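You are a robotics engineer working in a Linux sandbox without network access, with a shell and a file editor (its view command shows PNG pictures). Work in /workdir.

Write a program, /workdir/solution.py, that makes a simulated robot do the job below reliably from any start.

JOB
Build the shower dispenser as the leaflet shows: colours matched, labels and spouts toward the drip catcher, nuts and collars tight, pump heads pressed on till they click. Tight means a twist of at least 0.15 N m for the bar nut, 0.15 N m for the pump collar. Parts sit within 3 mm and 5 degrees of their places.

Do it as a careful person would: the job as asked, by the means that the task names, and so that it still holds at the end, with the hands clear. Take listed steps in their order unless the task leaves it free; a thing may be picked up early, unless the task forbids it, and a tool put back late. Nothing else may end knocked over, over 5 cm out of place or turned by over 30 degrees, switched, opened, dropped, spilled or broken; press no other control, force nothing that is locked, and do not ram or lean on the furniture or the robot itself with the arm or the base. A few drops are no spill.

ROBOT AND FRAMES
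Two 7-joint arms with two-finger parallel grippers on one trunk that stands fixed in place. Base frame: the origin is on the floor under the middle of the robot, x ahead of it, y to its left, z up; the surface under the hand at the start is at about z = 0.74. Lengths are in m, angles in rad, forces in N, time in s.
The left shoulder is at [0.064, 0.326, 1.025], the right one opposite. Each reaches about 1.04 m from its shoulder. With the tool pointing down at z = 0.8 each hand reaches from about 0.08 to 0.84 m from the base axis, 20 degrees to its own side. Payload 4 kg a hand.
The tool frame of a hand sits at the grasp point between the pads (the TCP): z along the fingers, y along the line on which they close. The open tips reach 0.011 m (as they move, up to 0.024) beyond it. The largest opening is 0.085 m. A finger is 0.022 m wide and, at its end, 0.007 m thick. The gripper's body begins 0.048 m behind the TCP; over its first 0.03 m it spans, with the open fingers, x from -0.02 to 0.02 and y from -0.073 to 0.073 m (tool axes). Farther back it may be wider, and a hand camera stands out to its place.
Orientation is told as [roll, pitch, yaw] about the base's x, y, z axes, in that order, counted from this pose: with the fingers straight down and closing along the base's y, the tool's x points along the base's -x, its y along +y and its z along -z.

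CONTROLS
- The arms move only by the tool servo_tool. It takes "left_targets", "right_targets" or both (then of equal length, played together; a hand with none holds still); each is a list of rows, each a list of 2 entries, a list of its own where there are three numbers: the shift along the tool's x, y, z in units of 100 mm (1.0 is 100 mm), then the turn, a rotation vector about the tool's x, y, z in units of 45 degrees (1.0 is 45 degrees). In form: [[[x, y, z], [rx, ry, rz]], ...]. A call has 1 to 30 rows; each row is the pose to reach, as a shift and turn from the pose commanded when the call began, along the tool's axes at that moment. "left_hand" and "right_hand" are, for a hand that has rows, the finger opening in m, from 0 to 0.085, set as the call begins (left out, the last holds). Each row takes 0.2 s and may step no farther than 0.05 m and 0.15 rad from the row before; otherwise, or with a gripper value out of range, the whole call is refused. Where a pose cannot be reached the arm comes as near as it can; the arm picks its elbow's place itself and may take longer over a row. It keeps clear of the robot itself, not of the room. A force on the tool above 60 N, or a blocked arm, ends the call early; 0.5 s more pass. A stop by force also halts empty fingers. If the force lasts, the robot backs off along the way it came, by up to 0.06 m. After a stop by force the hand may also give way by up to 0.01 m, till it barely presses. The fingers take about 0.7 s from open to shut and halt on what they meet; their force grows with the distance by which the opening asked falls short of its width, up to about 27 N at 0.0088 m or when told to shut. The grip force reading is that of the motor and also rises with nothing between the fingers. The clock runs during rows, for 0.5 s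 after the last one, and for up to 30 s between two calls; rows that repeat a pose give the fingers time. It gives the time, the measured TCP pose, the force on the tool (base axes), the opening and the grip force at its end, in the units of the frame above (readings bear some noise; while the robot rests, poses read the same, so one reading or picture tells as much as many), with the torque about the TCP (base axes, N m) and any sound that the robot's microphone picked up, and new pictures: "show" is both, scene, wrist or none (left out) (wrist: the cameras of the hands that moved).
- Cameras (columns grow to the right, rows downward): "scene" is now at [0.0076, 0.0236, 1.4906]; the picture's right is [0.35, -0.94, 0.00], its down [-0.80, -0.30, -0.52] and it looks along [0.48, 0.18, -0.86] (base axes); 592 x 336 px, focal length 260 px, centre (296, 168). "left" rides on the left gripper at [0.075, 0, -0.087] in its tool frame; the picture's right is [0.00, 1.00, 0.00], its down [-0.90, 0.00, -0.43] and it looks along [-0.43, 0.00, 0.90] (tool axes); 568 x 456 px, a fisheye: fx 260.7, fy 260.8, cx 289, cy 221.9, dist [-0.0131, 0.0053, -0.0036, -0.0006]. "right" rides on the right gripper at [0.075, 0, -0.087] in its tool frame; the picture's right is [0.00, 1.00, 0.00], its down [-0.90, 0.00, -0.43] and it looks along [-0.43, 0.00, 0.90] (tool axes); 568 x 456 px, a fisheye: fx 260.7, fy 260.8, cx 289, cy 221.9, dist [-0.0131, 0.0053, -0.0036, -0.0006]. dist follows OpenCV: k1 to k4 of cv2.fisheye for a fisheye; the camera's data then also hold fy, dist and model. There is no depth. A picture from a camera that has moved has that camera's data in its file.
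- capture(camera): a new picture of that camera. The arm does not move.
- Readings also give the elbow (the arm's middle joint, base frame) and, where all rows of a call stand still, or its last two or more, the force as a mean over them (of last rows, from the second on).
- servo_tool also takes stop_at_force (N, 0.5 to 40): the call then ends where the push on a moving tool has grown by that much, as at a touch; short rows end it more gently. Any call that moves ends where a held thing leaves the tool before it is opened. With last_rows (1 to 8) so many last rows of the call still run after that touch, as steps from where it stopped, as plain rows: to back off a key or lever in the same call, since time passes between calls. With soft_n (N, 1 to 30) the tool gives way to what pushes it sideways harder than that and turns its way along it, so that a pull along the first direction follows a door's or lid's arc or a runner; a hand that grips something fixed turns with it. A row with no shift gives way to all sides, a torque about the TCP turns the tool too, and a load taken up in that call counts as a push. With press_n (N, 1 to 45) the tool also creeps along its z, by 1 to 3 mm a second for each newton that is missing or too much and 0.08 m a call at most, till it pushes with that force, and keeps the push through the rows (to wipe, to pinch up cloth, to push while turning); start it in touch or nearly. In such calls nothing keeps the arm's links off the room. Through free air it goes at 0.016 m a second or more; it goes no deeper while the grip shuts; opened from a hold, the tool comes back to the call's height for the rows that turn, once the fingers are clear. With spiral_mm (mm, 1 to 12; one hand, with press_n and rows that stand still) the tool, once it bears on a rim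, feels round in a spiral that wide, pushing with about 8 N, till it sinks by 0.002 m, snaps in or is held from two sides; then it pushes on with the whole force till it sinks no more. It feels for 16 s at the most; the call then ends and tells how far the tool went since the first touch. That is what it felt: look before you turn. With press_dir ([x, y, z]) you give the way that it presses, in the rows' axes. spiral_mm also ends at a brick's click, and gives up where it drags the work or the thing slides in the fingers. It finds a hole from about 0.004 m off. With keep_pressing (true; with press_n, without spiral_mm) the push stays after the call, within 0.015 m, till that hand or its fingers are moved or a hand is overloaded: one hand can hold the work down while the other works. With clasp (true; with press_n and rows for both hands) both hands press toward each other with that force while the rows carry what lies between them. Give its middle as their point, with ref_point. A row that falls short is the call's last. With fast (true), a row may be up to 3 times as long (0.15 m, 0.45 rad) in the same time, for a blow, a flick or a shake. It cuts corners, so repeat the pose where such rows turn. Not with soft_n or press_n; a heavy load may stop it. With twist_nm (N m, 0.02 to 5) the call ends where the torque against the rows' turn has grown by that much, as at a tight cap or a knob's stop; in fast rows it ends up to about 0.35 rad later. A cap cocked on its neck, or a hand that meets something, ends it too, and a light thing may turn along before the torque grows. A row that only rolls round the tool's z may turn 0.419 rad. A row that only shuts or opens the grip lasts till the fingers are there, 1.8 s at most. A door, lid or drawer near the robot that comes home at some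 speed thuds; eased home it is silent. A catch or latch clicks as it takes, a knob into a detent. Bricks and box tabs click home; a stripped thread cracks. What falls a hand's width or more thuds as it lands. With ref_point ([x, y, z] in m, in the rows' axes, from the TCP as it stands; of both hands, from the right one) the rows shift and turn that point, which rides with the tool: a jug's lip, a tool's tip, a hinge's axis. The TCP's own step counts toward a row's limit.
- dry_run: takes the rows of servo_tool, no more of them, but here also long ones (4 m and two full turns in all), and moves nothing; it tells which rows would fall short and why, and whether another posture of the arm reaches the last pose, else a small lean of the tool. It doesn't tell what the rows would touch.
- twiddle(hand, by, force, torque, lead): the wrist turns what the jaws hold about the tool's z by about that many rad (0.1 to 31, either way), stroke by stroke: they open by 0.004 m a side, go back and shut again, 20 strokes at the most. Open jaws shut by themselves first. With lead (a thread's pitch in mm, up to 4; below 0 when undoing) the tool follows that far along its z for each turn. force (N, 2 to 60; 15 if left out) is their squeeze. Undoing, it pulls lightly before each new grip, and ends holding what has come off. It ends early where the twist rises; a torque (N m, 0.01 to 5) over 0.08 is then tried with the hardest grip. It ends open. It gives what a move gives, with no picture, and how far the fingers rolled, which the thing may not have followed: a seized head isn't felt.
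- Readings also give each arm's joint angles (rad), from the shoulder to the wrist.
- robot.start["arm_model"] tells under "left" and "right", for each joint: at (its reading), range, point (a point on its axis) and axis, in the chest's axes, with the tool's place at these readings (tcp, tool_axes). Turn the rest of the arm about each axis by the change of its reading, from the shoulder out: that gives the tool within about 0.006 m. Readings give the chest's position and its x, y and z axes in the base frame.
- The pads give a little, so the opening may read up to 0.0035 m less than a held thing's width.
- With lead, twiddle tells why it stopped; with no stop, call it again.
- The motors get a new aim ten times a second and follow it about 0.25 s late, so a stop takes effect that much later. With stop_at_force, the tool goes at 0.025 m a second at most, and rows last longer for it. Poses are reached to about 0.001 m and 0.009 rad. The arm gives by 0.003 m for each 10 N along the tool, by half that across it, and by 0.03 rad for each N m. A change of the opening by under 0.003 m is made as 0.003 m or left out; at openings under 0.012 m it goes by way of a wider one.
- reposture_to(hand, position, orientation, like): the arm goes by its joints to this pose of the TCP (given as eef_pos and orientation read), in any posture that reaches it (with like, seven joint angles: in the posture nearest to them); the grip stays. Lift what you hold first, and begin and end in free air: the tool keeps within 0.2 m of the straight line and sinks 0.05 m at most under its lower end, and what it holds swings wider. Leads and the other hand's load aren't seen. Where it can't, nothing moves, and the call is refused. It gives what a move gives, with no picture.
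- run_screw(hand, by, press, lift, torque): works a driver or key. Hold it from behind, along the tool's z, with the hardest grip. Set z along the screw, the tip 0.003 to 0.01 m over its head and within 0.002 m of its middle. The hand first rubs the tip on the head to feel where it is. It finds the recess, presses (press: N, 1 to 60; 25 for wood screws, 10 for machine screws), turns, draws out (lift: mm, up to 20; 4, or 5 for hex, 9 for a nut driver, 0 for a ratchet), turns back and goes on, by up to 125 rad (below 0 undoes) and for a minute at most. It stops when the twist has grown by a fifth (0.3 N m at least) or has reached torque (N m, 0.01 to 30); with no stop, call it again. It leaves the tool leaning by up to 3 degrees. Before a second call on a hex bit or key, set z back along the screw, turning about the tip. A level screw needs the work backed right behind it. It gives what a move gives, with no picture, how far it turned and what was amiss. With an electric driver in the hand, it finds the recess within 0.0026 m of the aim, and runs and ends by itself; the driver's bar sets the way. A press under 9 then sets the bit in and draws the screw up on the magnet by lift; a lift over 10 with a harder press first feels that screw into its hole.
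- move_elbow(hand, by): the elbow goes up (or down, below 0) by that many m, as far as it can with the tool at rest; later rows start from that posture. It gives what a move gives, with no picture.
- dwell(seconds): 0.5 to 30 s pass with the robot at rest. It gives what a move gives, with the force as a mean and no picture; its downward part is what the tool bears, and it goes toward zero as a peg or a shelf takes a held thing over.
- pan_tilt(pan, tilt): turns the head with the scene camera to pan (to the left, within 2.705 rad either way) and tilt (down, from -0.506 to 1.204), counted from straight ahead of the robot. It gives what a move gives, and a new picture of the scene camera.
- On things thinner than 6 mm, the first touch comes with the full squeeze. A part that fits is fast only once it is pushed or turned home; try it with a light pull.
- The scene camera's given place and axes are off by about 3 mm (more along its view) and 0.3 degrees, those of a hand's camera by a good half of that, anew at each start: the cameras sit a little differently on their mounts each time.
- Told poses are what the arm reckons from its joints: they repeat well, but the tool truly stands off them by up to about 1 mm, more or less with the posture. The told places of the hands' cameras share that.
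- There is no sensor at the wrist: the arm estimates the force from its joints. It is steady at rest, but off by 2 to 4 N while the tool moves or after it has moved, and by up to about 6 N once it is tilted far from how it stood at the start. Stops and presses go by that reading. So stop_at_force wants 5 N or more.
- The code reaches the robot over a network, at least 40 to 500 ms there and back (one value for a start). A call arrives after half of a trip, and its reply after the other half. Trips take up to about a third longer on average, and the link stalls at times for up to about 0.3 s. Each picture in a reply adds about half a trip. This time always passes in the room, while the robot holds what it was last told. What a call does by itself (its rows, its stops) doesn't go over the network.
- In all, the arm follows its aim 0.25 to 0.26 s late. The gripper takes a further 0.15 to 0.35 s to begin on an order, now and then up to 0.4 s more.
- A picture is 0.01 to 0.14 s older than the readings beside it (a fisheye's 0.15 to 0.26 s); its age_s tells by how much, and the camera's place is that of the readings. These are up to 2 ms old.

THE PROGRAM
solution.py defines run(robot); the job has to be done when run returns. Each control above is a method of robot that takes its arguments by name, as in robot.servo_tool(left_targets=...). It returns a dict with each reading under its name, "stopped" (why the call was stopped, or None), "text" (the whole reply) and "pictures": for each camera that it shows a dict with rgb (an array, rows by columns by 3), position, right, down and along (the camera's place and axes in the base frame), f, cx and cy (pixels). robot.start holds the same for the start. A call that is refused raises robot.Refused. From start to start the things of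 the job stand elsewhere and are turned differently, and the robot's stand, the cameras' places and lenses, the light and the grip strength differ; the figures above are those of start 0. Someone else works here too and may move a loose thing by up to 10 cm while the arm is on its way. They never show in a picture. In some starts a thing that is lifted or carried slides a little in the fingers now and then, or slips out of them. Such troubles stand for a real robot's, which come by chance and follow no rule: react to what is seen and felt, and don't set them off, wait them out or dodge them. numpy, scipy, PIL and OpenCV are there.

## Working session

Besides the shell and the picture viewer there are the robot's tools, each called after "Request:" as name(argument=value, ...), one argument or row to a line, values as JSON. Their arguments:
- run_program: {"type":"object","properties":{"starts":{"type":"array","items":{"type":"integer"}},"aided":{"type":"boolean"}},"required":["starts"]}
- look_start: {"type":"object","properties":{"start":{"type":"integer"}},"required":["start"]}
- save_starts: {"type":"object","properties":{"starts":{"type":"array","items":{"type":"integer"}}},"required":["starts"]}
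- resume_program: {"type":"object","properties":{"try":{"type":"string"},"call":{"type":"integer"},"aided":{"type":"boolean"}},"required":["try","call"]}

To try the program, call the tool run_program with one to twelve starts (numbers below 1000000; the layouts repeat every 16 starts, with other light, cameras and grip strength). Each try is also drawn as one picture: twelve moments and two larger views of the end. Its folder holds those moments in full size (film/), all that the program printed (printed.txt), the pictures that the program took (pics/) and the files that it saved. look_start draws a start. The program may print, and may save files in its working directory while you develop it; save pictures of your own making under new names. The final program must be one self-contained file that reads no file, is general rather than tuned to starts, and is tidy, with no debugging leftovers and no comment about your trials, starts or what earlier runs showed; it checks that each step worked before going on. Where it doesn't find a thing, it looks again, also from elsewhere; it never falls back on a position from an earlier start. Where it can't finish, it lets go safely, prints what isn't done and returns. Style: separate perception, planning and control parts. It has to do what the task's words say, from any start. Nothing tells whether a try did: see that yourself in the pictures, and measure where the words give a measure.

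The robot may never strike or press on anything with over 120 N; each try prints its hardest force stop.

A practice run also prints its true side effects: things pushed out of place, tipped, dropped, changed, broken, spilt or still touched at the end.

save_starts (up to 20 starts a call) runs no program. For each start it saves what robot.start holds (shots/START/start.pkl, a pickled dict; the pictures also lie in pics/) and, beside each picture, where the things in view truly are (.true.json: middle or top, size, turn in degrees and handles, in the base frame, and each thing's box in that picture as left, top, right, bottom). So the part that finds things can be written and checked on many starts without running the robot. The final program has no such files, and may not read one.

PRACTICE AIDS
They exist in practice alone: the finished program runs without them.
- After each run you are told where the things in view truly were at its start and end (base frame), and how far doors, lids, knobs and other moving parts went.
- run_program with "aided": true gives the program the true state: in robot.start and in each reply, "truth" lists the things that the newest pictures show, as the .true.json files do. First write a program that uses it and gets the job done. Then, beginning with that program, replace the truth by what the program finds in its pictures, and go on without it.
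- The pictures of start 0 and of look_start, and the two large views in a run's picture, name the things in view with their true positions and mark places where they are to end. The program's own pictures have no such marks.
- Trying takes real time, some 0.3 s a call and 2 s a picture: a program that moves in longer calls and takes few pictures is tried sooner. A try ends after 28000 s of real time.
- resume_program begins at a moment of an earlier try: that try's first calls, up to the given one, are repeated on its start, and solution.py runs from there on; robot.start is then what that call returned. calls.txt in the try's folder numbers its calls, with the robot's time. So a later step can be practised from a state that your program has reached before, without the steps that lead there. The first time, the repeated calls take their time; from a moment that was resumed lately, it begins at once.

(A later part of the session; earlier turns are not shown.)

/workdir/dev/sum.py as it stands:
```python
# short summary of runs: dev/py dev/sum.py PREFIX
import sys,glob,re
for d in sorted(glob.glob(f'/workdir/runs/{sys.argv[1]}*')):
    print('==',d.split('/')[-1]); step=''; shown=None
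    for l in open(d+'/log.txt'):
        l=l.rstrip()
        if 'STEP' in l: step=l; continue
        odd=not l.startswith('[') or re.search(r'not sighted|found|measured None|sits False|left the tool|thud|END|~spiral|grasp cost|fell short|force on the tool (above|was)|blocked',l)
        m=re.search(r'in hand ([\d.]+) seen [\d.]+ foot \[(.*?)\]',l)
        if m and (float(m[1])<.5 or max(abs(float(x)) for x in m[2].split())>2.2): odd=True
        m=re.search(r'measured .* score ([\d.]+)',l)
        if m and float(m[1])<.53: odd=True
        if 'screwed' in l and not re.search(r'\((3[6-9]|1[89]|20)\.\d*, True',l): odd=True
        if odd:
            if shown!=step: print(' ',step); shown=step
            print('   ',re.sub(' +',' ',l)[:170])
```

```bash
cd /workdir && dev/py dev/sum.py 032 && dev/rs 032_start136 200 | tail -80
```

```text
== 032_start118
  [102 314s] STEP bar 0 cpu 39
    [112 342s] in hand 0.77 seen 0.57 foot [-0.7 -0.5 2.8] [ 0. -0.1 -0.1]
  [141 576s] STEP nut 0.122 cpu 46
    [152 608s] in hand 0.73 seen 0.71 foot [ 0.3 -0.3 2.8] [ 0. 2. -0.]
  [183 851s] STEP green ring 0.0 cpu 55
    [193 878s] ~ servo_tool thud stopped in row 5 (left hand): the held thing left the tool; the commanded pose is now the measured one 0.1
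    Trying again: the ring slipped out of the fingers.
  [411 1681s] STEP pump head 0.0 cpu 110
    Trying again: the fingers were held up beside the pump head.
  [421 1708s] STEP pump head 0.0 cpu 112
    [442 1769s] grasp cost 3.1 blind False span 0.025 slack 0.012 tcp in thing [ 0. 0. 34.5]
  [455 1795s] STEP pump head 0.072 cpu 122
    [459 1805s] not sighted pump head 0.41 0.69
    [462 1812s] not sighted pump head 0.35 0.70
    [462 1812s] found pump head [ 0.5125 -0.0855 0.7414] 102 12 0.61
    [466 1825s] not sighted pump head 0.27 0.62
    Trying again: the pump head isn't where it was.
  [466 1825s] STEP pump head 0.072 cpu 125
    [471 1840s] not sighted pump head 0.26 0.63
    Trying again: the pump head isn't where it was.
  [471 1840s] STEP pump head 0.072 cpu 125
    [491 1905s] grasp cost 25.0 blind False span 0.023 slack 0.020 tcp in thing [18.9 2.9 13.5]
    Trying again: the pump head was set down for a better grip.
  [502 1939s] STEP pump head 0.072 cpu 139
    [522 2013s] grasp cost 13.3 blind False span 0.064 slack 0.020 tcp in thing [ 11.3 -18.4 22.8]
    Trying again: the pump head was set down for a better grip.
  [532 2040s] STEP pump head 0.072 cpu 161
    [571 2138s] END cpu 175
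== 032_start128
  [42 148s] STEP orange flask -0.072 cpu 31
    [57 190s] in hand 0.70 seen 0.71 foot [-0.1 0.4 4.4] [ 0.1 -0.3 -0.1]
  [141 582s] STEP nut 0.122 cpu 49
    [156 632s] ~spiral [0.0004, 0.0004, -0.0018]
  [237 983s] STEP pump core 0.0 cpu 69
    [250 1010s] in hand 0.80 seen 0.52 foot [-0.7 -0.1 -4.1] [ 0.2 -1.6 -0. ]
  [424 1664s] STEP pump head 0.072 cpu 99
    [448 1718s] END cpu 102
== 032_start129
  [403 1570s] STEP pump head 0.072 cpu 94
    [426 1617s] END cpu 96
== 032_start130
  [66 198s] STEP green flask 0.0 cpu 34
    [76 225s] ~ servo_tool None stopped in row 9 (left hand): the held thing left the tool; the commanded pose is now the measured one 1.1
    Trying again: the flask slipped out of the fingers.
  [76 225s] STEP green flask 0.0 cpu 36
    [103 322s] grasp cost 12.2 blind False span 0.050 slack 0.020 tcp in thing [-0. 6.1 76. ]
    Trying again: the flask was set down for a better grip.
  [154 452s] STEP bar 0 cpu 98
    [163 479s] ~ servo_tool thud stopped in row 27 (left hand): the held thing left the tool; the commanded pose is now the measured one 0.1
    Trying again: the bar slipped out of the fingers.
  [191 595s] STEP nut -0.122 cpu 176
    [202 624s] in hand 0.65 seen 0.77 foot [-2.3 0.2 2.2] [-0. 1.9 -0. ]
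  [293 1161s] STEP pump core -0.072 cpu 195
    [303 1183s] in hand 0.49 seen 0.41 foot [-0.5 1.1 -0.4] [-0.1 -0. -0. ]
  [311 1204s] STEP pump core 0.0 cpu 200
    [329 1246s] sits False [-0.4 1.4 3.6] [ 0. 0. -0.1]
    Trying again: the pump core doesn't sit right.
  [346 1284s] STEP pump core 0.072 cpu 207
    [356 1306s] in hand 0.47 seen 0.16 foot [ 0.1 0.5 -0.1] [0. 0. 0.]
  [453 1798s] STEP pump head -0.072 cpu 230
    [469 1832s] in hand 0.76 seen 0.60 foot [ 4.6 0.8 -0.2] [-1.8 8.6 -6.3]
  [501 1893s] STEP pump head 0.072 cpu 237
    [509 1912s] grasp cost 3.2 blind False span 0.025 slack 0.012 tcp in thing [-9.2 13.4 29.4]
    [524 1939s] END cpu 239
== 032_start131
  [42 142s] STEP orange flask -0.072 cpu 30
    [58 184s] in hand 0.66 seen 0.62 foot [-2.4 0.5 0.2] [-0.2 -0.3 0. ]
  [63 194s] STEP green flask 0.0 cpu 32
    [73 225s] ~ servo_tool thud stopped in row 19 (left hand): the held thing left the tool; the commanded pose is now the measured one -0.1
    Trying again: the flask slipped out of the fingers.
  [73 225s] STEP green flask 0.0 cpu 34
    [100 316s] grasp cost 13.2 blind False span 0.050 slack 0.020 tcp in thing [-0. 8.4 85.5]
    Trying again: the flask was set down for a better grip.
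  [110 344s] STEP green flask 0.0 cpu 80
    [130 407s] in hand 0.60 seen 0.55 foot [-2.5 0.2 -1.3] [-0.1 0.4 0.1]
  [155 472s] STEP bar 0 cpu 91
    [164 494s] ~ servo_tool None stopped in row 9 (left hand): the held thing left the tool; the commanded pose is now the measured one 0.8
    Trying again: the bar slipped out of the fingers.
  [217 827s] STEP nut 0.122 cpu 166
    [231 878s] ~spiral [-0.0007, 0.0005, -0.006]
  [309 1219s] STEP pump core 0.0 cpu 185
    [314 1230s] not sighted pump core 0.43 0.75
  [486 1880s] STEP pump head 0.072 cpu 219
    [512 1930s] END cpu 222
== 032_start133
  [216 975s] STEP pump core -0.072 cpu 66
    [225 998s] in hand 0.71 seen 0.44 foot [-0. 0.3 -4. ] [-0. -1. -0.]
  [252 1070s] STEP pump core 0.072 cpu 74
    [257 1082s] not sighted pump core 0.45 0.91
    [263 1096s] in hand 0.47 seen 0.17 foot [ 0.1 0.1 -0. ] [ 0. -0. 0.]
  [410 1720s] STEP pump head 0.072 cpu 97
    [433 1774s] END cpu 99
== 032_start134
  [85 265s] STEP blue flask 0.072 cpu 39
    [99 309s] in hand 0.70 seen 0.69 foot [ 0.2 -0. 3. ] [ 0.1 -0.1 -0. ]
  [220 941s] STEP pump core -0.072 cpu 67
    [228 963s] in hand 0.83 seen 0.50 foot [-0.7 -0.6 -4.1] [ 0.1 -1.5 0. ]
  [401 1643s] STEP pump head 0.072 cpu 99
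    [426 1696s] END cpu 101
== 032_start135
  [102 327s] STEP bar 0 cpu 41
    [116 382s] ~spiral [-0.001, -0.0005, 0.0]
    Trying again: the bar doesn't go onto its seat.
  [117 384s] STEP bar 0 cpu 43
    [124 403s] ~spiral [-0.0012, 0.0008, -0.0104]
  [222 995s] STEP pump core -0.072 cpu 63
    [230 1017s] in hand 0.42 seen 0.55 foot [ 0.3 -0.3 0.2] [-0.1 0. 0. ]
  [238 1039s] STEP pump core 0.0 cpu 68
    [240 1047s] not sighted pump core 0.43 0.69
  [380 1659s] STEP pump head 0.0 cpu 94
    [394 1696s] in hand 0.46 seen 0.59 foot [ 0.2 -0.4 -0. ] [-0.3 -0.1 3.1]
  [402 1711s] STEP pump head 0.072 cpu 97
    [425 1770s] END cpu 100
== 032_start136
  [43 153s] STEP orange flask -0.072 cpu 32
    [58 194s] in hand 0.73 seen 0.72 foot [-1.5 0.2 6.3] [ 0.1 -0.4 -0. ]
  [101 309s] STEP bar 0 cpu 41
    [109 332s] ~ servo_tool None stopped in row 4 (left hand): the held thing left the tool; the commanded pose is now the measured one -0.7
    Trying again: the bar slipped out of the fingers.
  [109 332s] STEP bar 0 cpu 43
    [133 428s] ~ servo_tool thud stopped in row 4 (left hand): the held thing left the tool; the commanded pose is now the measured one -0.8
    Trying again: the bar slipped out of the fingers.
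  [187 773s] STEP nut 0.122 cpu 143
    [196 798s] ~ servo_tool None stopped in row 4 (left hand): the held thing left the tool; the commanded pose is now the measured one 0.1
    Trying again: the nut slipped out of the fingers.
  [196 798s] STEP nut 0.122 cpu 145
    Trying again: something is in the hand's way.
  [224 901s] STEP nut 0.122 cpu 174
    Trying again: something is in the hand's way.
  [242 969s] STEP nut 0.122 cpu 189
    Trying again: something is in the hand's way.
  [260 1037s] STEP nut 0.122 cpu 204
    Trying again: something is in the hand's way.
  [278 1104s] STEP nut 0.122 cpu 220
    Trying again: something is in the hand's way.
  [296 1171s] STEP nut 0.122 cpu 235
    Trying again: something is in the hand's way.
  [314 1249s] STEP nut 0.122 cpu 261
    Trying again: something is in the hand's way.
  [332 1328s] STEP nut 0.122 cpu 288
    Trying again: something is in the hand's way.
  [350 1413s] STEP nut 0.122 cpu 315
    Trying again: something is in the hand's way.
  [369 1499s] STEP nut 0.122 cpu 343
    Trying again: something is in the hand's way.
  [387 1586s] STEP nut 0.122 cpu 369
    Trying again: something is in the hand's way.
  [390 1599s] STEP nut 0.122 cpu 369
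    Trying again: something is in the hand's way.
  [393 1610s] STEP nut 0.122 cpu 370
    Stopped: something is in the hand's way. Not done: nut, orange ring, green ring, blue ring, pump core, pump core, pump core, collar, collar, collar, pump head, pump head,
    [397 1623s] END cpu 370
== 032_start137
  [24 80s] STEP drip catcher 0 cpu 32
    [44 152s] sits False [4. 1.9 3.6] [ 2.5 -1.7 0.1]
    Trying again: the drip catcher doesn't sit right.
  [44 152s] STEP drip catcher 0 cpu 34
    [62 197s] ~spiral [-0.0003, 0.0016, 0.0002]
    Trying again: the drip catcher doesn't go onto its seat.
  [63 198s] STEP drip catcher 0 cpu 36
    [72 222s] ~spiral [-0.0004, 0.0015, 0.0002]
    Trying again: the drip catcher doesn't go onto its seat.
  [172 463s] STEP nut -0.122 cpu 50
    [186 514s] ~spiral [-0.0013, 0.0002, -0.0058]
  [197 700s] STEP nut 0.122 cpu 55
    [202 717s] not sighted nut 0.08 0.83
    Trying again: the nut isn't where it was.
  [202 717s] STEP nut 0.122 cpu 56
    [204 721s] not sighted nut 0.08 1.00
    [207 727s] not sighted nut 0.06 0.79
    [207 727s] found nut [ 0.311 -0.1461 0.7434] 0 0 0.92
  [460 1723s] STEP pump head 0.072 cpu 104
    [484 1773s] END cpu 106
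== 032_start138
  [221 902s] STEP pump core -0.072 cpu 63
    [223 910s] not sighted pump core 0.44 0.70
  [396 1545s] STEP pump head 0.072 cpu 96
    [421 1596s] END cpu 99
== 032_start139
  [24 74s] STEP drip catcher 0 cpu 29
    [41 149s] ~spiral [0.0001, 0.0003, -0.0008]
  [104 306s] STEP bar 0 cpu 41
    [112 326s] ~ servo_tool thud stopped in row 4 (left hand): the held thing left the tool; the commanded pose is now the measured one -1.9
    Trying again: the bar slipped out of the fingers.
  [112 326s] STEP bar 0 cpu 42
    [113 327s] ~ servo_tool None stopped in row 1 (left hand): the held thing left the tool; the commanded pose is now the measured one -2.0
    Trying again: stopped in row 1 (left hand): the held thing left the tool; the commanded pose is now the measured one.
  [113 327s] STEP bar 0 cpu 43
    [123 354s] found bar [0.4894 0.5551 0.7498] 91 0 0.94
    [137 402s] in hand 0.83 seen 0.65 foot [-0.2 -0.2 6. ] [-0. -0.4 -0.1]
  [290 1080s] STEP collar -0.072 cpu 91
    [303 1108s] in hand 0.64 seen 0.81 foot [ 0.7 -0.9 -7.3] [-0. -0.3 -0. ]
  [349 1376s] STEP collar 0.072 cpu 103
    [360 1403s] ~ servo_tool thud stopped in row 8 (left hand): the held thing left the tool; the commanded pose is now the measured one -1.1
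    Trying again: the collar slipped out of the fingers.
  [360 1403s] STEP collar 0.072 cpu 106
    [387 1487s] grasp cost 25.9 blind False span 0.033 slack 0.012 tcp in thing [ 3. -23.2 19.6]
    Trying again: the collar was set down for a better grip.
  [397 1513s] STEP collar 0.072 cpu 134
    [416 1579s] grasp cost 11.9 blind False span 0.033 slack 0.020 tcp in thing [-0. -8. 25.5]
    Trying again: the collar was set down for a better grip.
  [426 1604s] STEP collar 0.072 cpu 149
    [447 1665s] not sighted collar 0.41 0.90
    Trying again: the collar isn't where it was.
  [447 1665s] STEP collar 0.072 cpu 158
    [458 1691s] in hand 0.47 seen 0.88 foot [ 0.7 -0.4 -0.2] [-0. 0. -0.]
    [462 1716s] ~spiral [0.0021, 0.0011, -0.0003]
    Trying again: the collar doesn't go onto its seat.
  [463 1717s] STEP collar 0.072 cpu 161
    [469 1726s] in hand 0.43 seen 0.87 foot [-0.5 -0.9 -0.3] [ 0. -0.1 -0. ]
    [473 1750s] ~spiral [0.0021, -0.0022, 0.0001]
    Trying again: the collar doesn't go onto its seat.
  [474 1751s] STEP collar 0.072 cpu 162
    [486 1785s] not sighted collar 0.39 0.91
    Trying again: the collar isn't where it was.
  [486 1785s] STEP collar 0.072 cpu 164
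    [497 1810s] in hand 0.41 seen 0.87 foot [ 0.4 -0.7 -0. ] [0. 0. 0.]
    [501 1835s] ~spiral [0.0016, 0.0024, 0.0004]
    Trying again: the collar doesn't go onto its seat.
  [502 1836s] STEP collar 0.072 cpu 167
    [505 1840s] in hand 0.44 seen 0.88 foot [ 0.6 -0.8 0. ] [ 0. -0. 0.]
    [509 1865s] ~spiral [0.002, 0.0007, 0.0001]
    Trying again: the collar doesn't go onto its seat.
  [510 1866s] STEP collar 0.072 cpu 169
    [522 1899s] not sighted collar 0.38 0.91
    Trying again: the collar isn't where it was.
  [522 1899s] STEP collar 0.072 cpu 171
    [533 1925s] in hand 0.42 seen 0.88 foot [ 0.5 -0.9 0.3] [0. 0. 0.]
    [537 1949s] ~spiral [-0.0026, 0.0013, 0.0]
    Trying again: the collar doesn't go onto its seat.
  [538 1950s] STEP collar 0.072 cpu 175
    [541 1955s] in hand 0.42 seen 0.87 foot [ 0.8 -0.6 0.3] [0. 0. 0.]
    [546 1980s] ~spiral [0.0026, 0.0007, 0.0005]
    Trying again: the collar doesn't go onto its seat.
  [547 1981s] STEP collar 0.072 cpu 176
    [559 2014s] not sighted collar 0.42 0.91
    Trying again: the collar isn't where it was.
  [559 2014s] STEP collar 0.072 cpu 178
    [570 2040s] in hand 0.38 seen 0.87 foot [ 0.8 -0.5 0.4] [-0. 0. 0.]
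    [574 2064s] ~spiral [0.0019, 0.0005, 0.0003]
    Stopped: the collar doesn't go onto its seat. Not done: collar, pump head, pump head, pump head.
    [583 2085s] END cpu 182
[109] ~ servo_tool None stopped in row 4 (left hand): the held thing left the tool; the commanded pose is now the measured one -0.7
[119] fallen? 9 bar ['[0.294 0.47 0.761] tilt 2 score 0.88 seen 2.26', '[0.296 0.542 0.76 ] tilt 177 score 0.63 seen 2.29'] [([0.295, 0.47, 0.76], 0)]
[123] fallen? 4 bar ['[0.294 0.469 0.76 ] tilt 1 score 0.86 seen 2.20', '[0.292 0.398 0.76 ] tilt 1 score 0.61 seen 2.32'] [([0.295, 0.47, 0.76], 0)]
[133] ~ servo_tool thud stopped in row 4 (left hand): the held thing left the tool; the commanded pose is now the measured one -0.8
[142] fallen? 9 bar ['[0.31 0.464 0.76 ] tilt 178 score 0.87 seen 2.24', '[0.3 0.535 0.761] tilt 178 score 0.64 seen 2.32'] [([0.312, 0.465, 0.76], 0)]
[146] fallen? 4 bar ['[0.311 0.464 0.76 ] tilt 0 score 0.88 seen 2.30', '[0.321 0.393 0.761] tilt 1 score 0.62 seen 2.22'] [([0.312, 0.465, 0.76], 0)]
[196] ~ servo_tool None stopped in row 4 (left hand): the held thing left the tool; the commanded pose is now the measured one 0.1
[206] fallen? 9 nut ['[ 0.319 -0.246 0.753] tilt 72 score 0.54 seen 3.11', '[ 0.229 -0.063 0.758] tilt 74 score 0.38 seen 2.18'] [([0.519, 0.199, 0.863], 0), ([0.322, -0.245, 0.756], 90)]
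[221] fallen? 4 nut ['[ 0.32 -0.245 0.756] tilt 90 score 0.63 seen 3.06'] [([0.322, -0.245, 0.756], 90)]
TA something is in the hand's way.
[239] fallen? 4 nut ['[ 0.32 -0.246 0.756] tilt 90 score 0.63 seen 3.06'] [([0.322, -0.245, 0.756], 90)]
TA something is in the hand's way.
[257] fallen? 4 nut ['[ 0.32 -0.246 0.757] tilt 90 score 0.63 seen 3.05'] [([0.322, -0.245, 0.756], 90)]
TA something is in the hand's way.
[275] fallen? 4 nut ['[ 0.32 -0.246 0.757] tilt 90 score 0.61 seen 3.05'] [([0.322, -0.245, 0.756], 90)]
TA something is in the hand's way.
[293] fallen? 4 nut ['[ 0.32 -0.246 0.757] tilt 90 score 0.62 seen 3.05'] [([0.322, -0.245, 0.756], 90)]
TA something is in the hand's way.
[311] fallen? 4 nut ['[ 0.32 -0.246 0.757] tilt 90 score 0.64 seen 3.05'] [([0.322, -0.245, 0.756], 90)]
TA something is in the hand's way.
[329] fallen? 4 nut ['[ 0.32 -0.246 0.757] tilt 90 score 0.63 seen 3.12'] [([0.322, -0.245, 0.756], 90)]
TA something is in the hand's way.
[347] fallen? 4 nut ['[ 0.32 -0.245 0.756] tilt 90 score 0.62 seen 3.05'] [([0.322, -0.245, 0.756], 90)]
TA something is in the hand's way.
[366] fallen? 4 nut ['[ 0.32 -0.246 0.756] tilt 90 score 0.63 seen 3.05'] [([0.322, -0.245, 0.756], 90)]
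TA something is in the hand's way.
[384] fallen? 4 nut ['[ 0.32 -0.245 0.757] tilt 90 score 0.63 seen 3.06'] [([0.322, -0.245, 0.756], 90)]
TA something is in the hand's way.
TA something is in the hand's way.
TA something is in the hand's way.
Stopped: something is in the hand's way. Not done: nut, orange ring, green ring, blue ring, pump core, pump core, pump core, collar, collar, collar, pump head, pump head, pump head.
[397] END
```

```bash
cd /workdir && cat src/f_job.py
```

```text
class Carrier:
    """Moves the left hand, and what it holds, among the known things."""

    TOUCH = 6.0     # the lightest touch that the arm feels reliably

    def __init__(self, arm, scene):
        self.arm, self.scene, self.load = arm, scene, None

    def bulk(self):
        return bulk(self.arm.width, self.load)

    def move(self, goal=None, **options):
        stopped = self.arm.move(goal, **options)
        self.check_load()
        if stopped:
            raise (OutOfReach if stopped == FELL_SHORT else Setback)(stopped)

    def lower(self, goal, **options):
        """Feels its way to a goal; returns how far above it the hand was held up."""
        left = self.arm.lower(goal, self.TOUCH, **options)
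        self.check_load()
        return left

    def check_load(self):
        if self.load and (self.arm.width < 0.004 or LOST_HOLD in (self.arm.reply["stopped"] or "")):
            thing, home, here, self.load = self.load.thing, self.load.home, self.arm.hand.position, None
            if thing.kind is CORES and home is not None and spacing(here, home[:3, 3]) < 0.03:
                thing.pose = home       # it may have slid back into the rack
            else:
                thing.pose, thing.fallen, thing.strayed = upright(at_height(here, TRAY)), True, True
            raise Setback(f"the {thing.kind.name} slipped out of the fingers")

    def travel(self, goal, **options):
        """Goes up, over and down to a goal."""
        if goal is None:
            raise OutOfReach("the place is out of reach")
        here = self.arm.commanded
        points = np.vstack([self.bulk(), bulk(options.get("opening", self.arm.width))])
        cruise = self.scene.planner().relief.cruise_height(points, here, goal)
        if here.position[2] < cruise - 0.003:
            self.move(here.at_height(cruise))
        if goal.position[2] >= cruise - 0.003:
            return self.move(goal, **options)
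        self.move(goal.at_height(cruise), opening=options.pop("opening", None))
        if self.lower(goal) > 0.002:
            raise Setback("something is in the hand's way")
        if options:
            self.move(**options)

    def rise(self):
        """Takes the hand up clear of everything, or as far as the arm goes."""
        with suppress(OutOfReach):
            self.move(self.arm.commanded.at_height(max(self.arm.hand.position[2], 1.1)))

    def untangle(self):
        """Puts the arm right if it has swung over into another posture."""
        if self.arm.tangled():
            self.rise()
            self.arm.unwind()
            self.check_load()

    def take(self, grasp):
        """Comes down round a thing from just over it, and grips it."""
        load, hand = grasp.load, hand_of(grasp.pose, self.arm.commanded.yaw)
        thing, rough = load.thing, load.thing.fallen or load.makeshift
        self.move(hand.at_height(self.arm.commanded.position[2]))
        if self.lower(hand) > (0.004 if rough else 0.002):
            raise Setback(f"the fingers were held up beside the {thing.kind.name}")
        self.move(opening=0.0, hold=4)
        if abs(self.arm.width - load.span) > (0.3 * load.span if rough else 0.003):
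            self.move(opening=grasp.opening, hold=4)
            thing.strayed = thing.fallen
            raise Setback(f"the fingers missed the {thing.kind.name}")
        in_tool = between_pads(load.in_tool, inverse(self.arm.hand.pose) @ thing.pose)
        home = None if rough or thing.kind is HEADS else thing.pose     # not back on a peg
        self.load, thing.pose = load._replace(in_tool=in_tool, home=home), None

    def insert(self, goal):
        """Lowers the load onto a seat, feeling round where it is held up."""
        kind, floor = self.load.thing.kind, goal.position[2] - 0.002
        self.arm.clicked = False
        if self.lower(goal.at_height(floor), step=0.0025) - 0.002 > kind.caught:
            self.arm.feel_round(8, 2.5)
            self.check_load()
            if self.lower(self.arm.commanded.at_height(floor), step=0.0025) - 0.002 > kind.caught:
                raise Setback(f"the {kind.name} doesn't go onto its seat")

    def press_home(self, height):
        """Pushes the load down to its click by aiming ever deeper; the arm's give sets the force."""
        for depth in (0.0015, 0.004, 0.0065):
            self.move(self.arm.commanded.at_height(height - depth), step=0.001, hold=1)
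            if self.arm.clicked:
                return self.move(self.arm.commanded.at_height(height))
        raise Setback(f"the {self.load.thing.kind.name} doesn't click")

    def let_go(self, pose):
        """Opens the fingers; the load is expected to settle at the pose."""
        load, self.load = self.load, None
        load.thing.pose = pose
        self.move(opening=min(max(load.span, self.arm.width) + LEAVING, WIDEST), hold=4)

    def put_down(self, pose):
        hand = self.scene.reach.hand(pose @ inverse(self.load.in_tool))
        self.travel(hand.raised(0.025))
        self.lower(hand.raised(-0.008))
        self.let_go(pose)

    def set_aside(self):
        """Puts the load down in the open, as near upright as its grip allows."""
        thing = self.load.thing
        cost, pose = self.scene.planner().landing(self.load, self.scene.places())
        if np.isinf(cost):
            raise Setback(f"there is no room to set the {thing.kind.name} down")
        thing.fallen = True
        self.put_down(pose)

    def put_back(self):
        """Puts the load down, so that it can be taken afresh."""
        if self.load.home is None:
            self.set_aside()
        else:
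            self.put_down(self.load.home)

    def abandon(self):
        """Sets the load down on whatever is under it."""
        self.lower(self.arm.commanded.at_height(TABLE))
        self.let_go(self.arm.hand.pose @ self.load.in_tool)


# =============================================================================
# Looking: which pictures to take, and what they mean for the scene
# =============================================================================

class Scout:
    """Takes pictures and keeps the scene up to date."""

    def __init__(self, carrier):
        self.carrier, self.arm, self.scene = carrier, carrier.arm, carrier.scene
        self.reach, self.stand = self.scene.reach, self.scene.stand
        self.mount = np.zeros(6)

    def look(self, hand, near=False, **options):
        """The view from a pose; a near one is reached in a straight line."""
        (self.carrier.move if near else self.carrier.travel)(hand, hold=2, show="wrist", **options)
        pose, load = self.arm.hand.pose, self.carrier.load
        held = load and (load.thing.shape, pose @ load.in_tool)
        return View(self.arm.reply["pictures"]["left"], self.mount, pose, self.arm.width, held)

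    def take_stock(self, views, low, high, things):
        """Confirms the things where they were, or else finds them in the area."""
        for thing in things:
            found = thing.pose is not None and sighted(views, thing, thing.pose, 0.005)
            thing.pose = settled(views, thing, found.pose) if found and found.score > FOUND else None
        plan = Plan(views, low, high)
        for thing in things:
            if thing.pose is None:
                found = discover(plan, thing, self.scene.known())
                thing.pose = settled(views, thing, found.pose) if found else None

    def survey(self, things):
        """Looks over the whole table for those of the things that aren't found, and
        again from elsewhere if need be. Returns the last views."""
        views = []
        for shift in ((0, 0), (0, 0.10), (0.05, -0.06)):
            missing = [thing for thing in things if thing.pose is None]
            if missing:
                views = [self.look(hand) for hand in survey_hands(shift) if self.reach.allows(hand)]
                self.take_stock(views, *TABLE_AREA, missing)
        for thing in things:
            if thing.pose is None:
                raise Impasse(f"the {thing.kind.name} isn't to be seen")
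        return views

    def views_over(self, places, floor):
        """Views with the camera over those of the places that the arm gets to, the TCP
        no lower than the floor."""
        planner, points, views = self.scene.planner(), self.carrier.bulk(), []
        for place in places:
            with suppress(OutOfReach):
                views.append(self.look(planner.overlook(place, points, floor)))
        return views

    def find_again(self, thing):
        """Looks for a thing round its last place, upright or fallen, then everywhere."""
        last = thing.pose
        if last is not None and not thing.fallen:
            centre, span = thing.position, 0.13 + thing.shape.radius
            views = self.views_over(places_round(self.reach, centre, 0.07), 0.99)
            self.take_stock(views, centre - span, centre + span, [thing])
        elif thing.fallen and not thing.strayed and self.examine(thing):
            return
        if last is not None and thing.kind.rescue and (thing.fallen or thing.pose is None):
            centre, bounds = carry(last, thing.shape.middle)[:2], self.scene.bounds()
            thing.strayed = True
            if self.find_fallen(thing, np.clip([centre - 0.19, centre + 0.19], *bounds)):
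                return
            thing.pose, thing.fallen, thing.hunts = None, False, thing.hunts + 1
            if thing.hunts > 3:
                raise Impasse(f"the {thing.kind.name} is lost")
            if self.find_fallen(thing, bounds):
                return
            thing.pose, thing.fallen = None, False
        try:
            self.survey([thing])
        except Impasse:
            thing.pose = last
            raise
        if thing.strayed:
            self.examine(thing)

    def search(self, thing, views, area, floors, knots, guesses=()):
        """The fits of a fallen part among the known things, the best first."""
        planner, rescue = self.scene.planner(but=thing), thing.kind.rescue

        def possible(pose):
            return (carry(pose, rescue.solid.middle)[0] < self.reach.back
                    and planner.relief.could_bear(thing.shape, pose))

        for view in views:
            view.ignore(planner.things, planner.relief)
        guesses = [*guesses, *fallen_guesses(views, rescue, area, floors, planner.relief, knots)]
        return discover_fallen(views, thing, guesses, possible)

    def find_fallen(self, thing, area):
        """Searches an area for a part that may lie any way up. Returns whether it was found."""
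        rescue, thing.pose = thing.kind.rescue, None
        floors = [TRAY + 0.003, *(TABLE + perch for perch in rescue.perches)]
        views, margin = self.views_over(places_over(*area), 0.99), rescue.solid.radius / 2
        for found in self.search(thing, views, area + [[-margin], [margin]], floors, 2 + len(views) // 3)[:3]:
            thing.pose = found.pose
            if self.examine(thing):
                return True
        return False

    def examine(self, thing):
        """Looks closely at how a fallen part lies. Returns whether it is there."""
        size, middle = thing.kind.rescue.solid.radius, thing.middle
        foot = carry(thing.pose, thing.shape.hull)[:, 2].min()
        places = [middle, *places_round(self.reach, middle, 0.06 + 0.2 * size)]
        views = self.views_over(places, middle[2] + 0.04 + size)
        nearby = [frame((x, y, 0)) @ thing.pose for x, y in product((0, -0.006, 0.006), repeat=2)]
        fits = self.search(thing, views, (middle - 0.03 - size, middle + 0.03 + size), [foot], 2, nearby)
        if not fits or (thing.strayed and fits[0].score < SEEN + 0.03):
            return False
        thing.pose, thing.fallen = true_lie(views, thing, fits[0], self.scene.planner(but=thing).relief)
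        thing.strayed = False
        return True

    def find_trays(self, views):
        """Finds the trays under the bar and the rack. The leaflet stands behind them."""
        bar = next(thing for thing in self.scene.loose if thing.kind is BARS)
        for tray, content in zip(self.scene.trays, (bar, self.scene.rack)):
            found = discover(Plan(views, content.position - 0.3, content.position + 0.3), tray, [])
            tray.pose = found and settled(views, tray, found.pose)
        self.reach.back = 0.03 + max(carry(thing.pose, thing.shape.hull)[:, 0].max()
                                     for thing in self.scene.planner().things)

    def calibrate(self):
        """Measures the camera's mount on the stand's dots. Returns their colours."""
        high, low = calibration_hands(self.reach, self.stand.pose)
        views = [self.look(hand) for hand in high]
        found = None
        if views and sighted(views[-1:], self.stand, self.stand.pose, 0.008):
            self.carrier.travel(low[0])
            views += [self.look(hand, near=True) for hand in low]
            found = calibrate(views, self.stand.pose)
        if not found:
            self.find_again(self.stand)
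            raise Setback("the stand's dots aren't clear")
        self.mount, self.stand.pose = found
        colours = [colour_at(views, self.stand.pose @ frame((x, 0, 0)), 0.010, 0.012) for x in POCKETS]
        if set(colours) != set(COLOURS):
            raise Setback("the colours of the stand's dots aren't clear")
        return colours

    def find_everything(self):
        """Finds the stand, calibrates on it, and then finds the parts. Returns the
        colours of the stand's dots."""
        views = self.survey([self.stand])
        colours = persist(self.calibrate)
        for view in views:
            view.remount(self.mount)
        parts = [self.scene.rack, *self.scene.loose]
        self.take_stock(views, *TABLE_AREA, parts)
        self.survey(parts)
        self.find_trays(views)
        self.scene.unpack_rack()
        return colours

    def spot(self, thing):
        """Brings a loose thing's pose up to date, wherever it now is. Returns a fresh
        view of it from above, unless it lies fallen."""
        for _ in range(3):
            if thing.pose is not None and not thing.fallen:
                aside = 0.04 * heading(self.reach.middle_yaw(thing.position) + TURN / 4)
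                point = thing.position + aside * (thing.kind is CORES)
                opening = thing.kind.span + TAKING
                view = self.look(self.scene.planner().overlook(point, bulk(opening)), opening=opening)
                found = sighted([view], thing, thing.pose, 0.006)
                if found:
                    thing.pose = frame(at_height(found.pose[:3, 3], thing.position[2]), found.pose[:3, :3])
                    return view
            self.find_again(thing)
            if thing.fallen:
                return None
        raise Setback(f"the {thing.kind.name} can't be made out")

    def find_label(self, flask):
        """Turns the flask's frame so that the label is its front."""
        faces = [flask.pose @ upright((0, 0, 0), k * TURN / 4) for k in range(4)]
        for pose in sorted(faces, key=lambda pose: -pose[:3, 1] @ (flask.position - self.arm.shoulder)):
            hand = self.scene.planner().overlook(carry(pose, (0, -0.11, 0)), self.carrier.bulk(),
                                                 yaw=yaw_of(pose) + TURN / 4)
            if hand and has_label(self.look(hand), pose):
                flask.pose = pose
                return
        raise Setback("no label shows on the flask")

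    def close_in(self, grasp, first_view):
        """Brings the open fingers just over a thing and refines its pose from there."""
        thing = grasp.load.thing
        hand = peek(self.reach.hand(grasp.pose), thing)
        views = [first_view, self.look(hand, opening=grasp.opening)]
        found = sighted(views[1:], thing, thing.pose, 0.003) and sighted(views, thing, thing.pose, 0.003)
        if found:
            thing.pose = settled(views, thing, found.pose)
        elif not grasp.blind and thing.kind is not CORES:   # a shaded core melts into its rack
            raise Setback(f"the {thing.kind.name} isn't where it was")

    def look_at_seat(self, step, hover):
        """Two views of a seat, the second from the pose that hover() gives; the
        stand's pose is brought up to date. Returns the views."""
        for _ in range(3):
            aside = 0.06 * hover().pose[:3, 1] * (step.kind is BARS)
            point = self.scene.start(step)[:3, 3] + aside
            views = [self.look(self.scene.planner().vantage(hover(), point, self.carrier.bulk()))]
            if self.follow_stand(views):
                views.append(self.look(hover()))
                if self.follow_stand(views[1:]) and self.follow_stand(views):
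                    return views
            self.find_again(self.stand)
        raise Setback("the stand can't be made out")

    def follow_stand(self, views):
        """Refines the stand's pose; it counts as pushed only where that fits clearly better."""
        firm, pushed = (fit(views, self.stand.shape, self.stand.pose, sliding(STAND, reach))
                        for reach in (0.0005, 0.006))
        found = pushed if pushed.score > firm.score + 0.05 else firm
        if found.score > FOUND:
            self.stand.pose = found.pose
        return found.score > FOUND

    def true_start(self, step, views):
        """Where the step's part is to be set, centred on what guides it there."""
        start, edges = self.scene.start(step), self.stand.shape.edges
        if step.kind.guide is None:
            return start
        near = np.hypot(edges[:, 0] - step.seat[0], edges[:, 1] - step.seat[1]) < 0.0175
        guide = self.stand.shape.showing(edges[near & (edges[:, 2] > step.kind.guide)])
        found = fit(views, guide, self.stand.pose, sliding(guide, 0.002)[:2])
        return found.pose @ inverse(self.stand.pose) @ start if found.score > SEEN else start

    def check_grip(self, view):
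        """Measures how the load lies in the fingers, and returns whether that showed.
        A catcher shows too little of it."""
        load = self.carrier.load
        if load.thing.kind is not CATCHERS:
            found = grip_seen(view, load.thing.kind, view.hand_pose @ load.in_tool)
            if found.score > SEEN:
                self.carrier.load = load._replace(in_tool=inverse(view.hand_pose) @ found.pose)
                return True
        return False

    def inspect(self, thing):
        """Measures a part that the hand has just left on the stand. Returns whether
        it was seen there."""
        here, planner, points = self.arm.commanded, self.scene.planner(), self.carrier.bulk()
        above = here.at_height(planner.relief.cruise_height(points, here, here) + 0.01)
        views = [self.look(above, near=True)]
        aside = -0.06 * self.stand.pose[:3, 1] * thing.kind.long
        for turn in (0, TURN / 4, -TURN / 4):
            hand = planner.overlook(thing.position + aside, points, yaw=here.yaw + turn)
            views += [self.look(hand)] if hand else []
            self.follow_stand(views[-2:])
            found = seated(views[-2:], thing.kind, thing.pose)
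            thing.fallen = thing.strayed = not found
            if found:
                thing.pose = found.pose
                return True
        return False


# =============================================================================
# The job
# =============================================================================

def persist(action, *arguments, tries=5):
    for left in reversed(range(tries)):
        try:
            return action(*arguments)
        except Setback as setback:
            if not left or isinstance(setback, Impasse):
                raise
            print(f"Trying again: {setback}.")


class Builder:
    """Carries out the leaflet's steps."""

    TIGHTENING = 0.22   # N m

    def __init__(self, robot):
        self.robot, self.arm = robot, Arm(robot, "left")
        self.scene = Scene(Reach(self.arm.shoulder))
        self.carrier = Carrier(self.arm, self.scene)
        self.scout = Scout(self.carrier)
        self.steps = leaflet(COLOURS)
        self.begin_step()

    def begin_step(self):
        self.part = None    # the part that has been taken for the step
        self.on_seat = False
        self.shunned = []   # the grasps that have failed
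        self.fumbles = 0    # how often it hasn't gone onto its seat with this grip

    def build(self):
        right = Arm(self.robot, "right")
        right.move(right.hand.at_height(max(right.hand.position[2], 1.15)))
        right.move(right.hand.at((0.25, -0.58, 1.15)))
        self.carrier.untangle()
        self.steps = leaflet(self.scout.find_everything())
        while self.steps:
            persist(self.install, self.steps[0], tries=14)
            self.scene.fitted(self.part, self.steps.pop(0))
            self.begin_step()

    def install(self, step):
        """Takes a step on from wherever it stands."""
        self.carrier.untangle()
        load = self.carrier.load
        if load and (self.fumbles >= 2 or load.thing is not self.part):
            self.carrier.put_back()
        if not (self.on_seat or self.carrier.load):
            part = self.part or self.choose(step)
            self.pick(part, self.scene.start(step))
            self.begin_step()
            self.part = part
        if not self.on_seat:
            self.place(step)
        if step.kind.lead:
            self.screw(step)

    def choose(self, step):
        """Of the parts that would do for a step, the one that is easiest to take."""
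        def cost(thing):
            return np.inf if thing.pose is None else self.grasp(thing, self.scene.start(step)).cost

        options = [thing for thing in self.scene.loose
                   if thing.kind is step.kind and thing.colour == step.colour]
        return min(options, key=cost) if len(options) > 1 else options[0]

    def grasp(self, thing, seat=None):
        return self.scene.planner(but=thing).grasp(thing, seat, self.scene.places(but=thing), self.shunned)

    def pick(self, thing, seat=None):
        """Takes a thing up for a seat, or for setting it aside."""
        view = self.scout.spot(thing)
        if len(self.shunned) > 1 and not thing.fallen and thing.kind is not CORES:
            self.scout.examine(thing)   # it may not be standing as it seems from above
        if thing.kind is FLASKS and seat is not None and not thing.fallen:
            self.scout.find_label(thing)
        grasp = self.grasp(thing, seat)
        if not grasp.load:
            if seat is not None:
                self.make_room(thing)
            raise Setback(f"there was no room to grasp the {thing.kind.name}")
        self.shunned.append(grasp.pose)
        if thing.fallen or grasp.load.makeshift:
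            self.carrier.travel(self.scene.reach.hand(grasp.pose).raised(0.03), opening=grasp.opening)
        else:
            self.scout.close_in(grasp, view)
        self.shunned.append(grasp.pose)     # twice, if it is the fingers that fail
        self.carrier.take(grasp)

    def make_room(self, thing):
        """Sets aside the nearest neighbour of a thing that can be taken."""
        gaps = {other: self.scene.gap(thing.middle, other)
                for other in self.scene.known(but=thing) if other in self.scene.loose}
        for other in sorted(gaps, key=gaps.get):
            if gaps[other] < 0.09 and self.grasp(other).load:
                self.pick(other)
                return self.carrier.set_aside()

    def place(self, step):
        """Sets the load on its seat, lets go, and checks how it sits."""
        kind, carrier, scene = step.kind, self.carrier, self.scene
        self.fumbles += 1
        cost, pose = scene.planner().seating(carrier.load, scene.start(step))
        if np.isinf(cost):
            carrier.set_aside()
            raise Setback(f"the {kind.name} was set down for a better grip")
        way_round = inverse(scene.start(step)) @ pose

        def hand_for(start):
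            return scene.reach.hand(start @ way_round @ inverse(carrier.load.in_tool))

        def hover():
            return hand_for(scene.start(step)).raised(kind.entry - kind.drive + 0.025)

        views = self.scout.look_at_seat(step, hover)
        if not self.scout.check_grip(views[-1]) and kind is HEADS:
            raise Setback("the way that the spout points isn't clear")
        start = self.scout.true_start(step, views)
        goal = hand_for(start)
        carrier.move(goal.raised(kind.entry - kind.drive + 0.005))
        carrier.insert(goal)
        if kind is HEADS:   # it would tip off its stem if it were let go before the click
            carrier.press_home(goal.position[2] - kind.drive)
            carrier.let_go(scene.seat(step))
        else:
            carrier.let_go(start)
            if not (self.scout.inspect(self.part) and scene.sits(self.part, step, kind.drive)):
                raise Setback(f"the {kind.name} doesn't sit right")
        self.on_seat = True

    def screw(self, step):
        """Runs a nut or collar down its thread till it is tight."""
        kind, part = step.kind, self.part
        centre = at_height(part.position, self.scene.start(step)[2, 3])
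        hand = Hand(centre + grip(kind, 0, 0)[:3, 3], self.scene.reach.middle_yaw(centre))
        self.carrier.travel(hand, opening=kind.span + TAKING)
        thread = TURN * kind.drive / kind.lead
        rolled, tight = self.arm.screw(thread + 5 * TURN, kind.lead, self.TIGHTENING)
        part.pose = frame(centre - UP * kind.drive)
        seen = self.scout.inspect(part)
        if not tight or (rolled < 0.8 * thread and not (seen and self.scene.sits(part, step))):
            self.carrier.travel(hand.raised(part.position[2] - centre[2]))
            self.arm.screw(-rolled - TURN, -kind.lead, self.TIGHTENING)
            self.on_seat, part.pose = False, frame(centre)
            self.carrier.move(opening=kind.span + LEAVING, hold=4)
            raise Setback(f"the {kind.name} doesn't run down tight")

    def withdraw(self):
        """Puts down what the hand still holds, in the open if it can, and takes the hand clear."""
        carrier = self.carrier
        for action in (carrier.untangle, carrier.put_back, carrier.abandon):
            if carrier.load:
                with suppress(Setback, self.robot.Refused):
                    action()
        with suppress(Setback, self.robot.Refused):
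            carrier.rise()


def run(robot):
    builder = Builder(robot)
    try:
        builder.build()
    except Exception as trouble:
        print(f"Stopped: {trouble}. Not done: {', '.join(map(str, builder.steps))}.")
    builder.withdraw()
```

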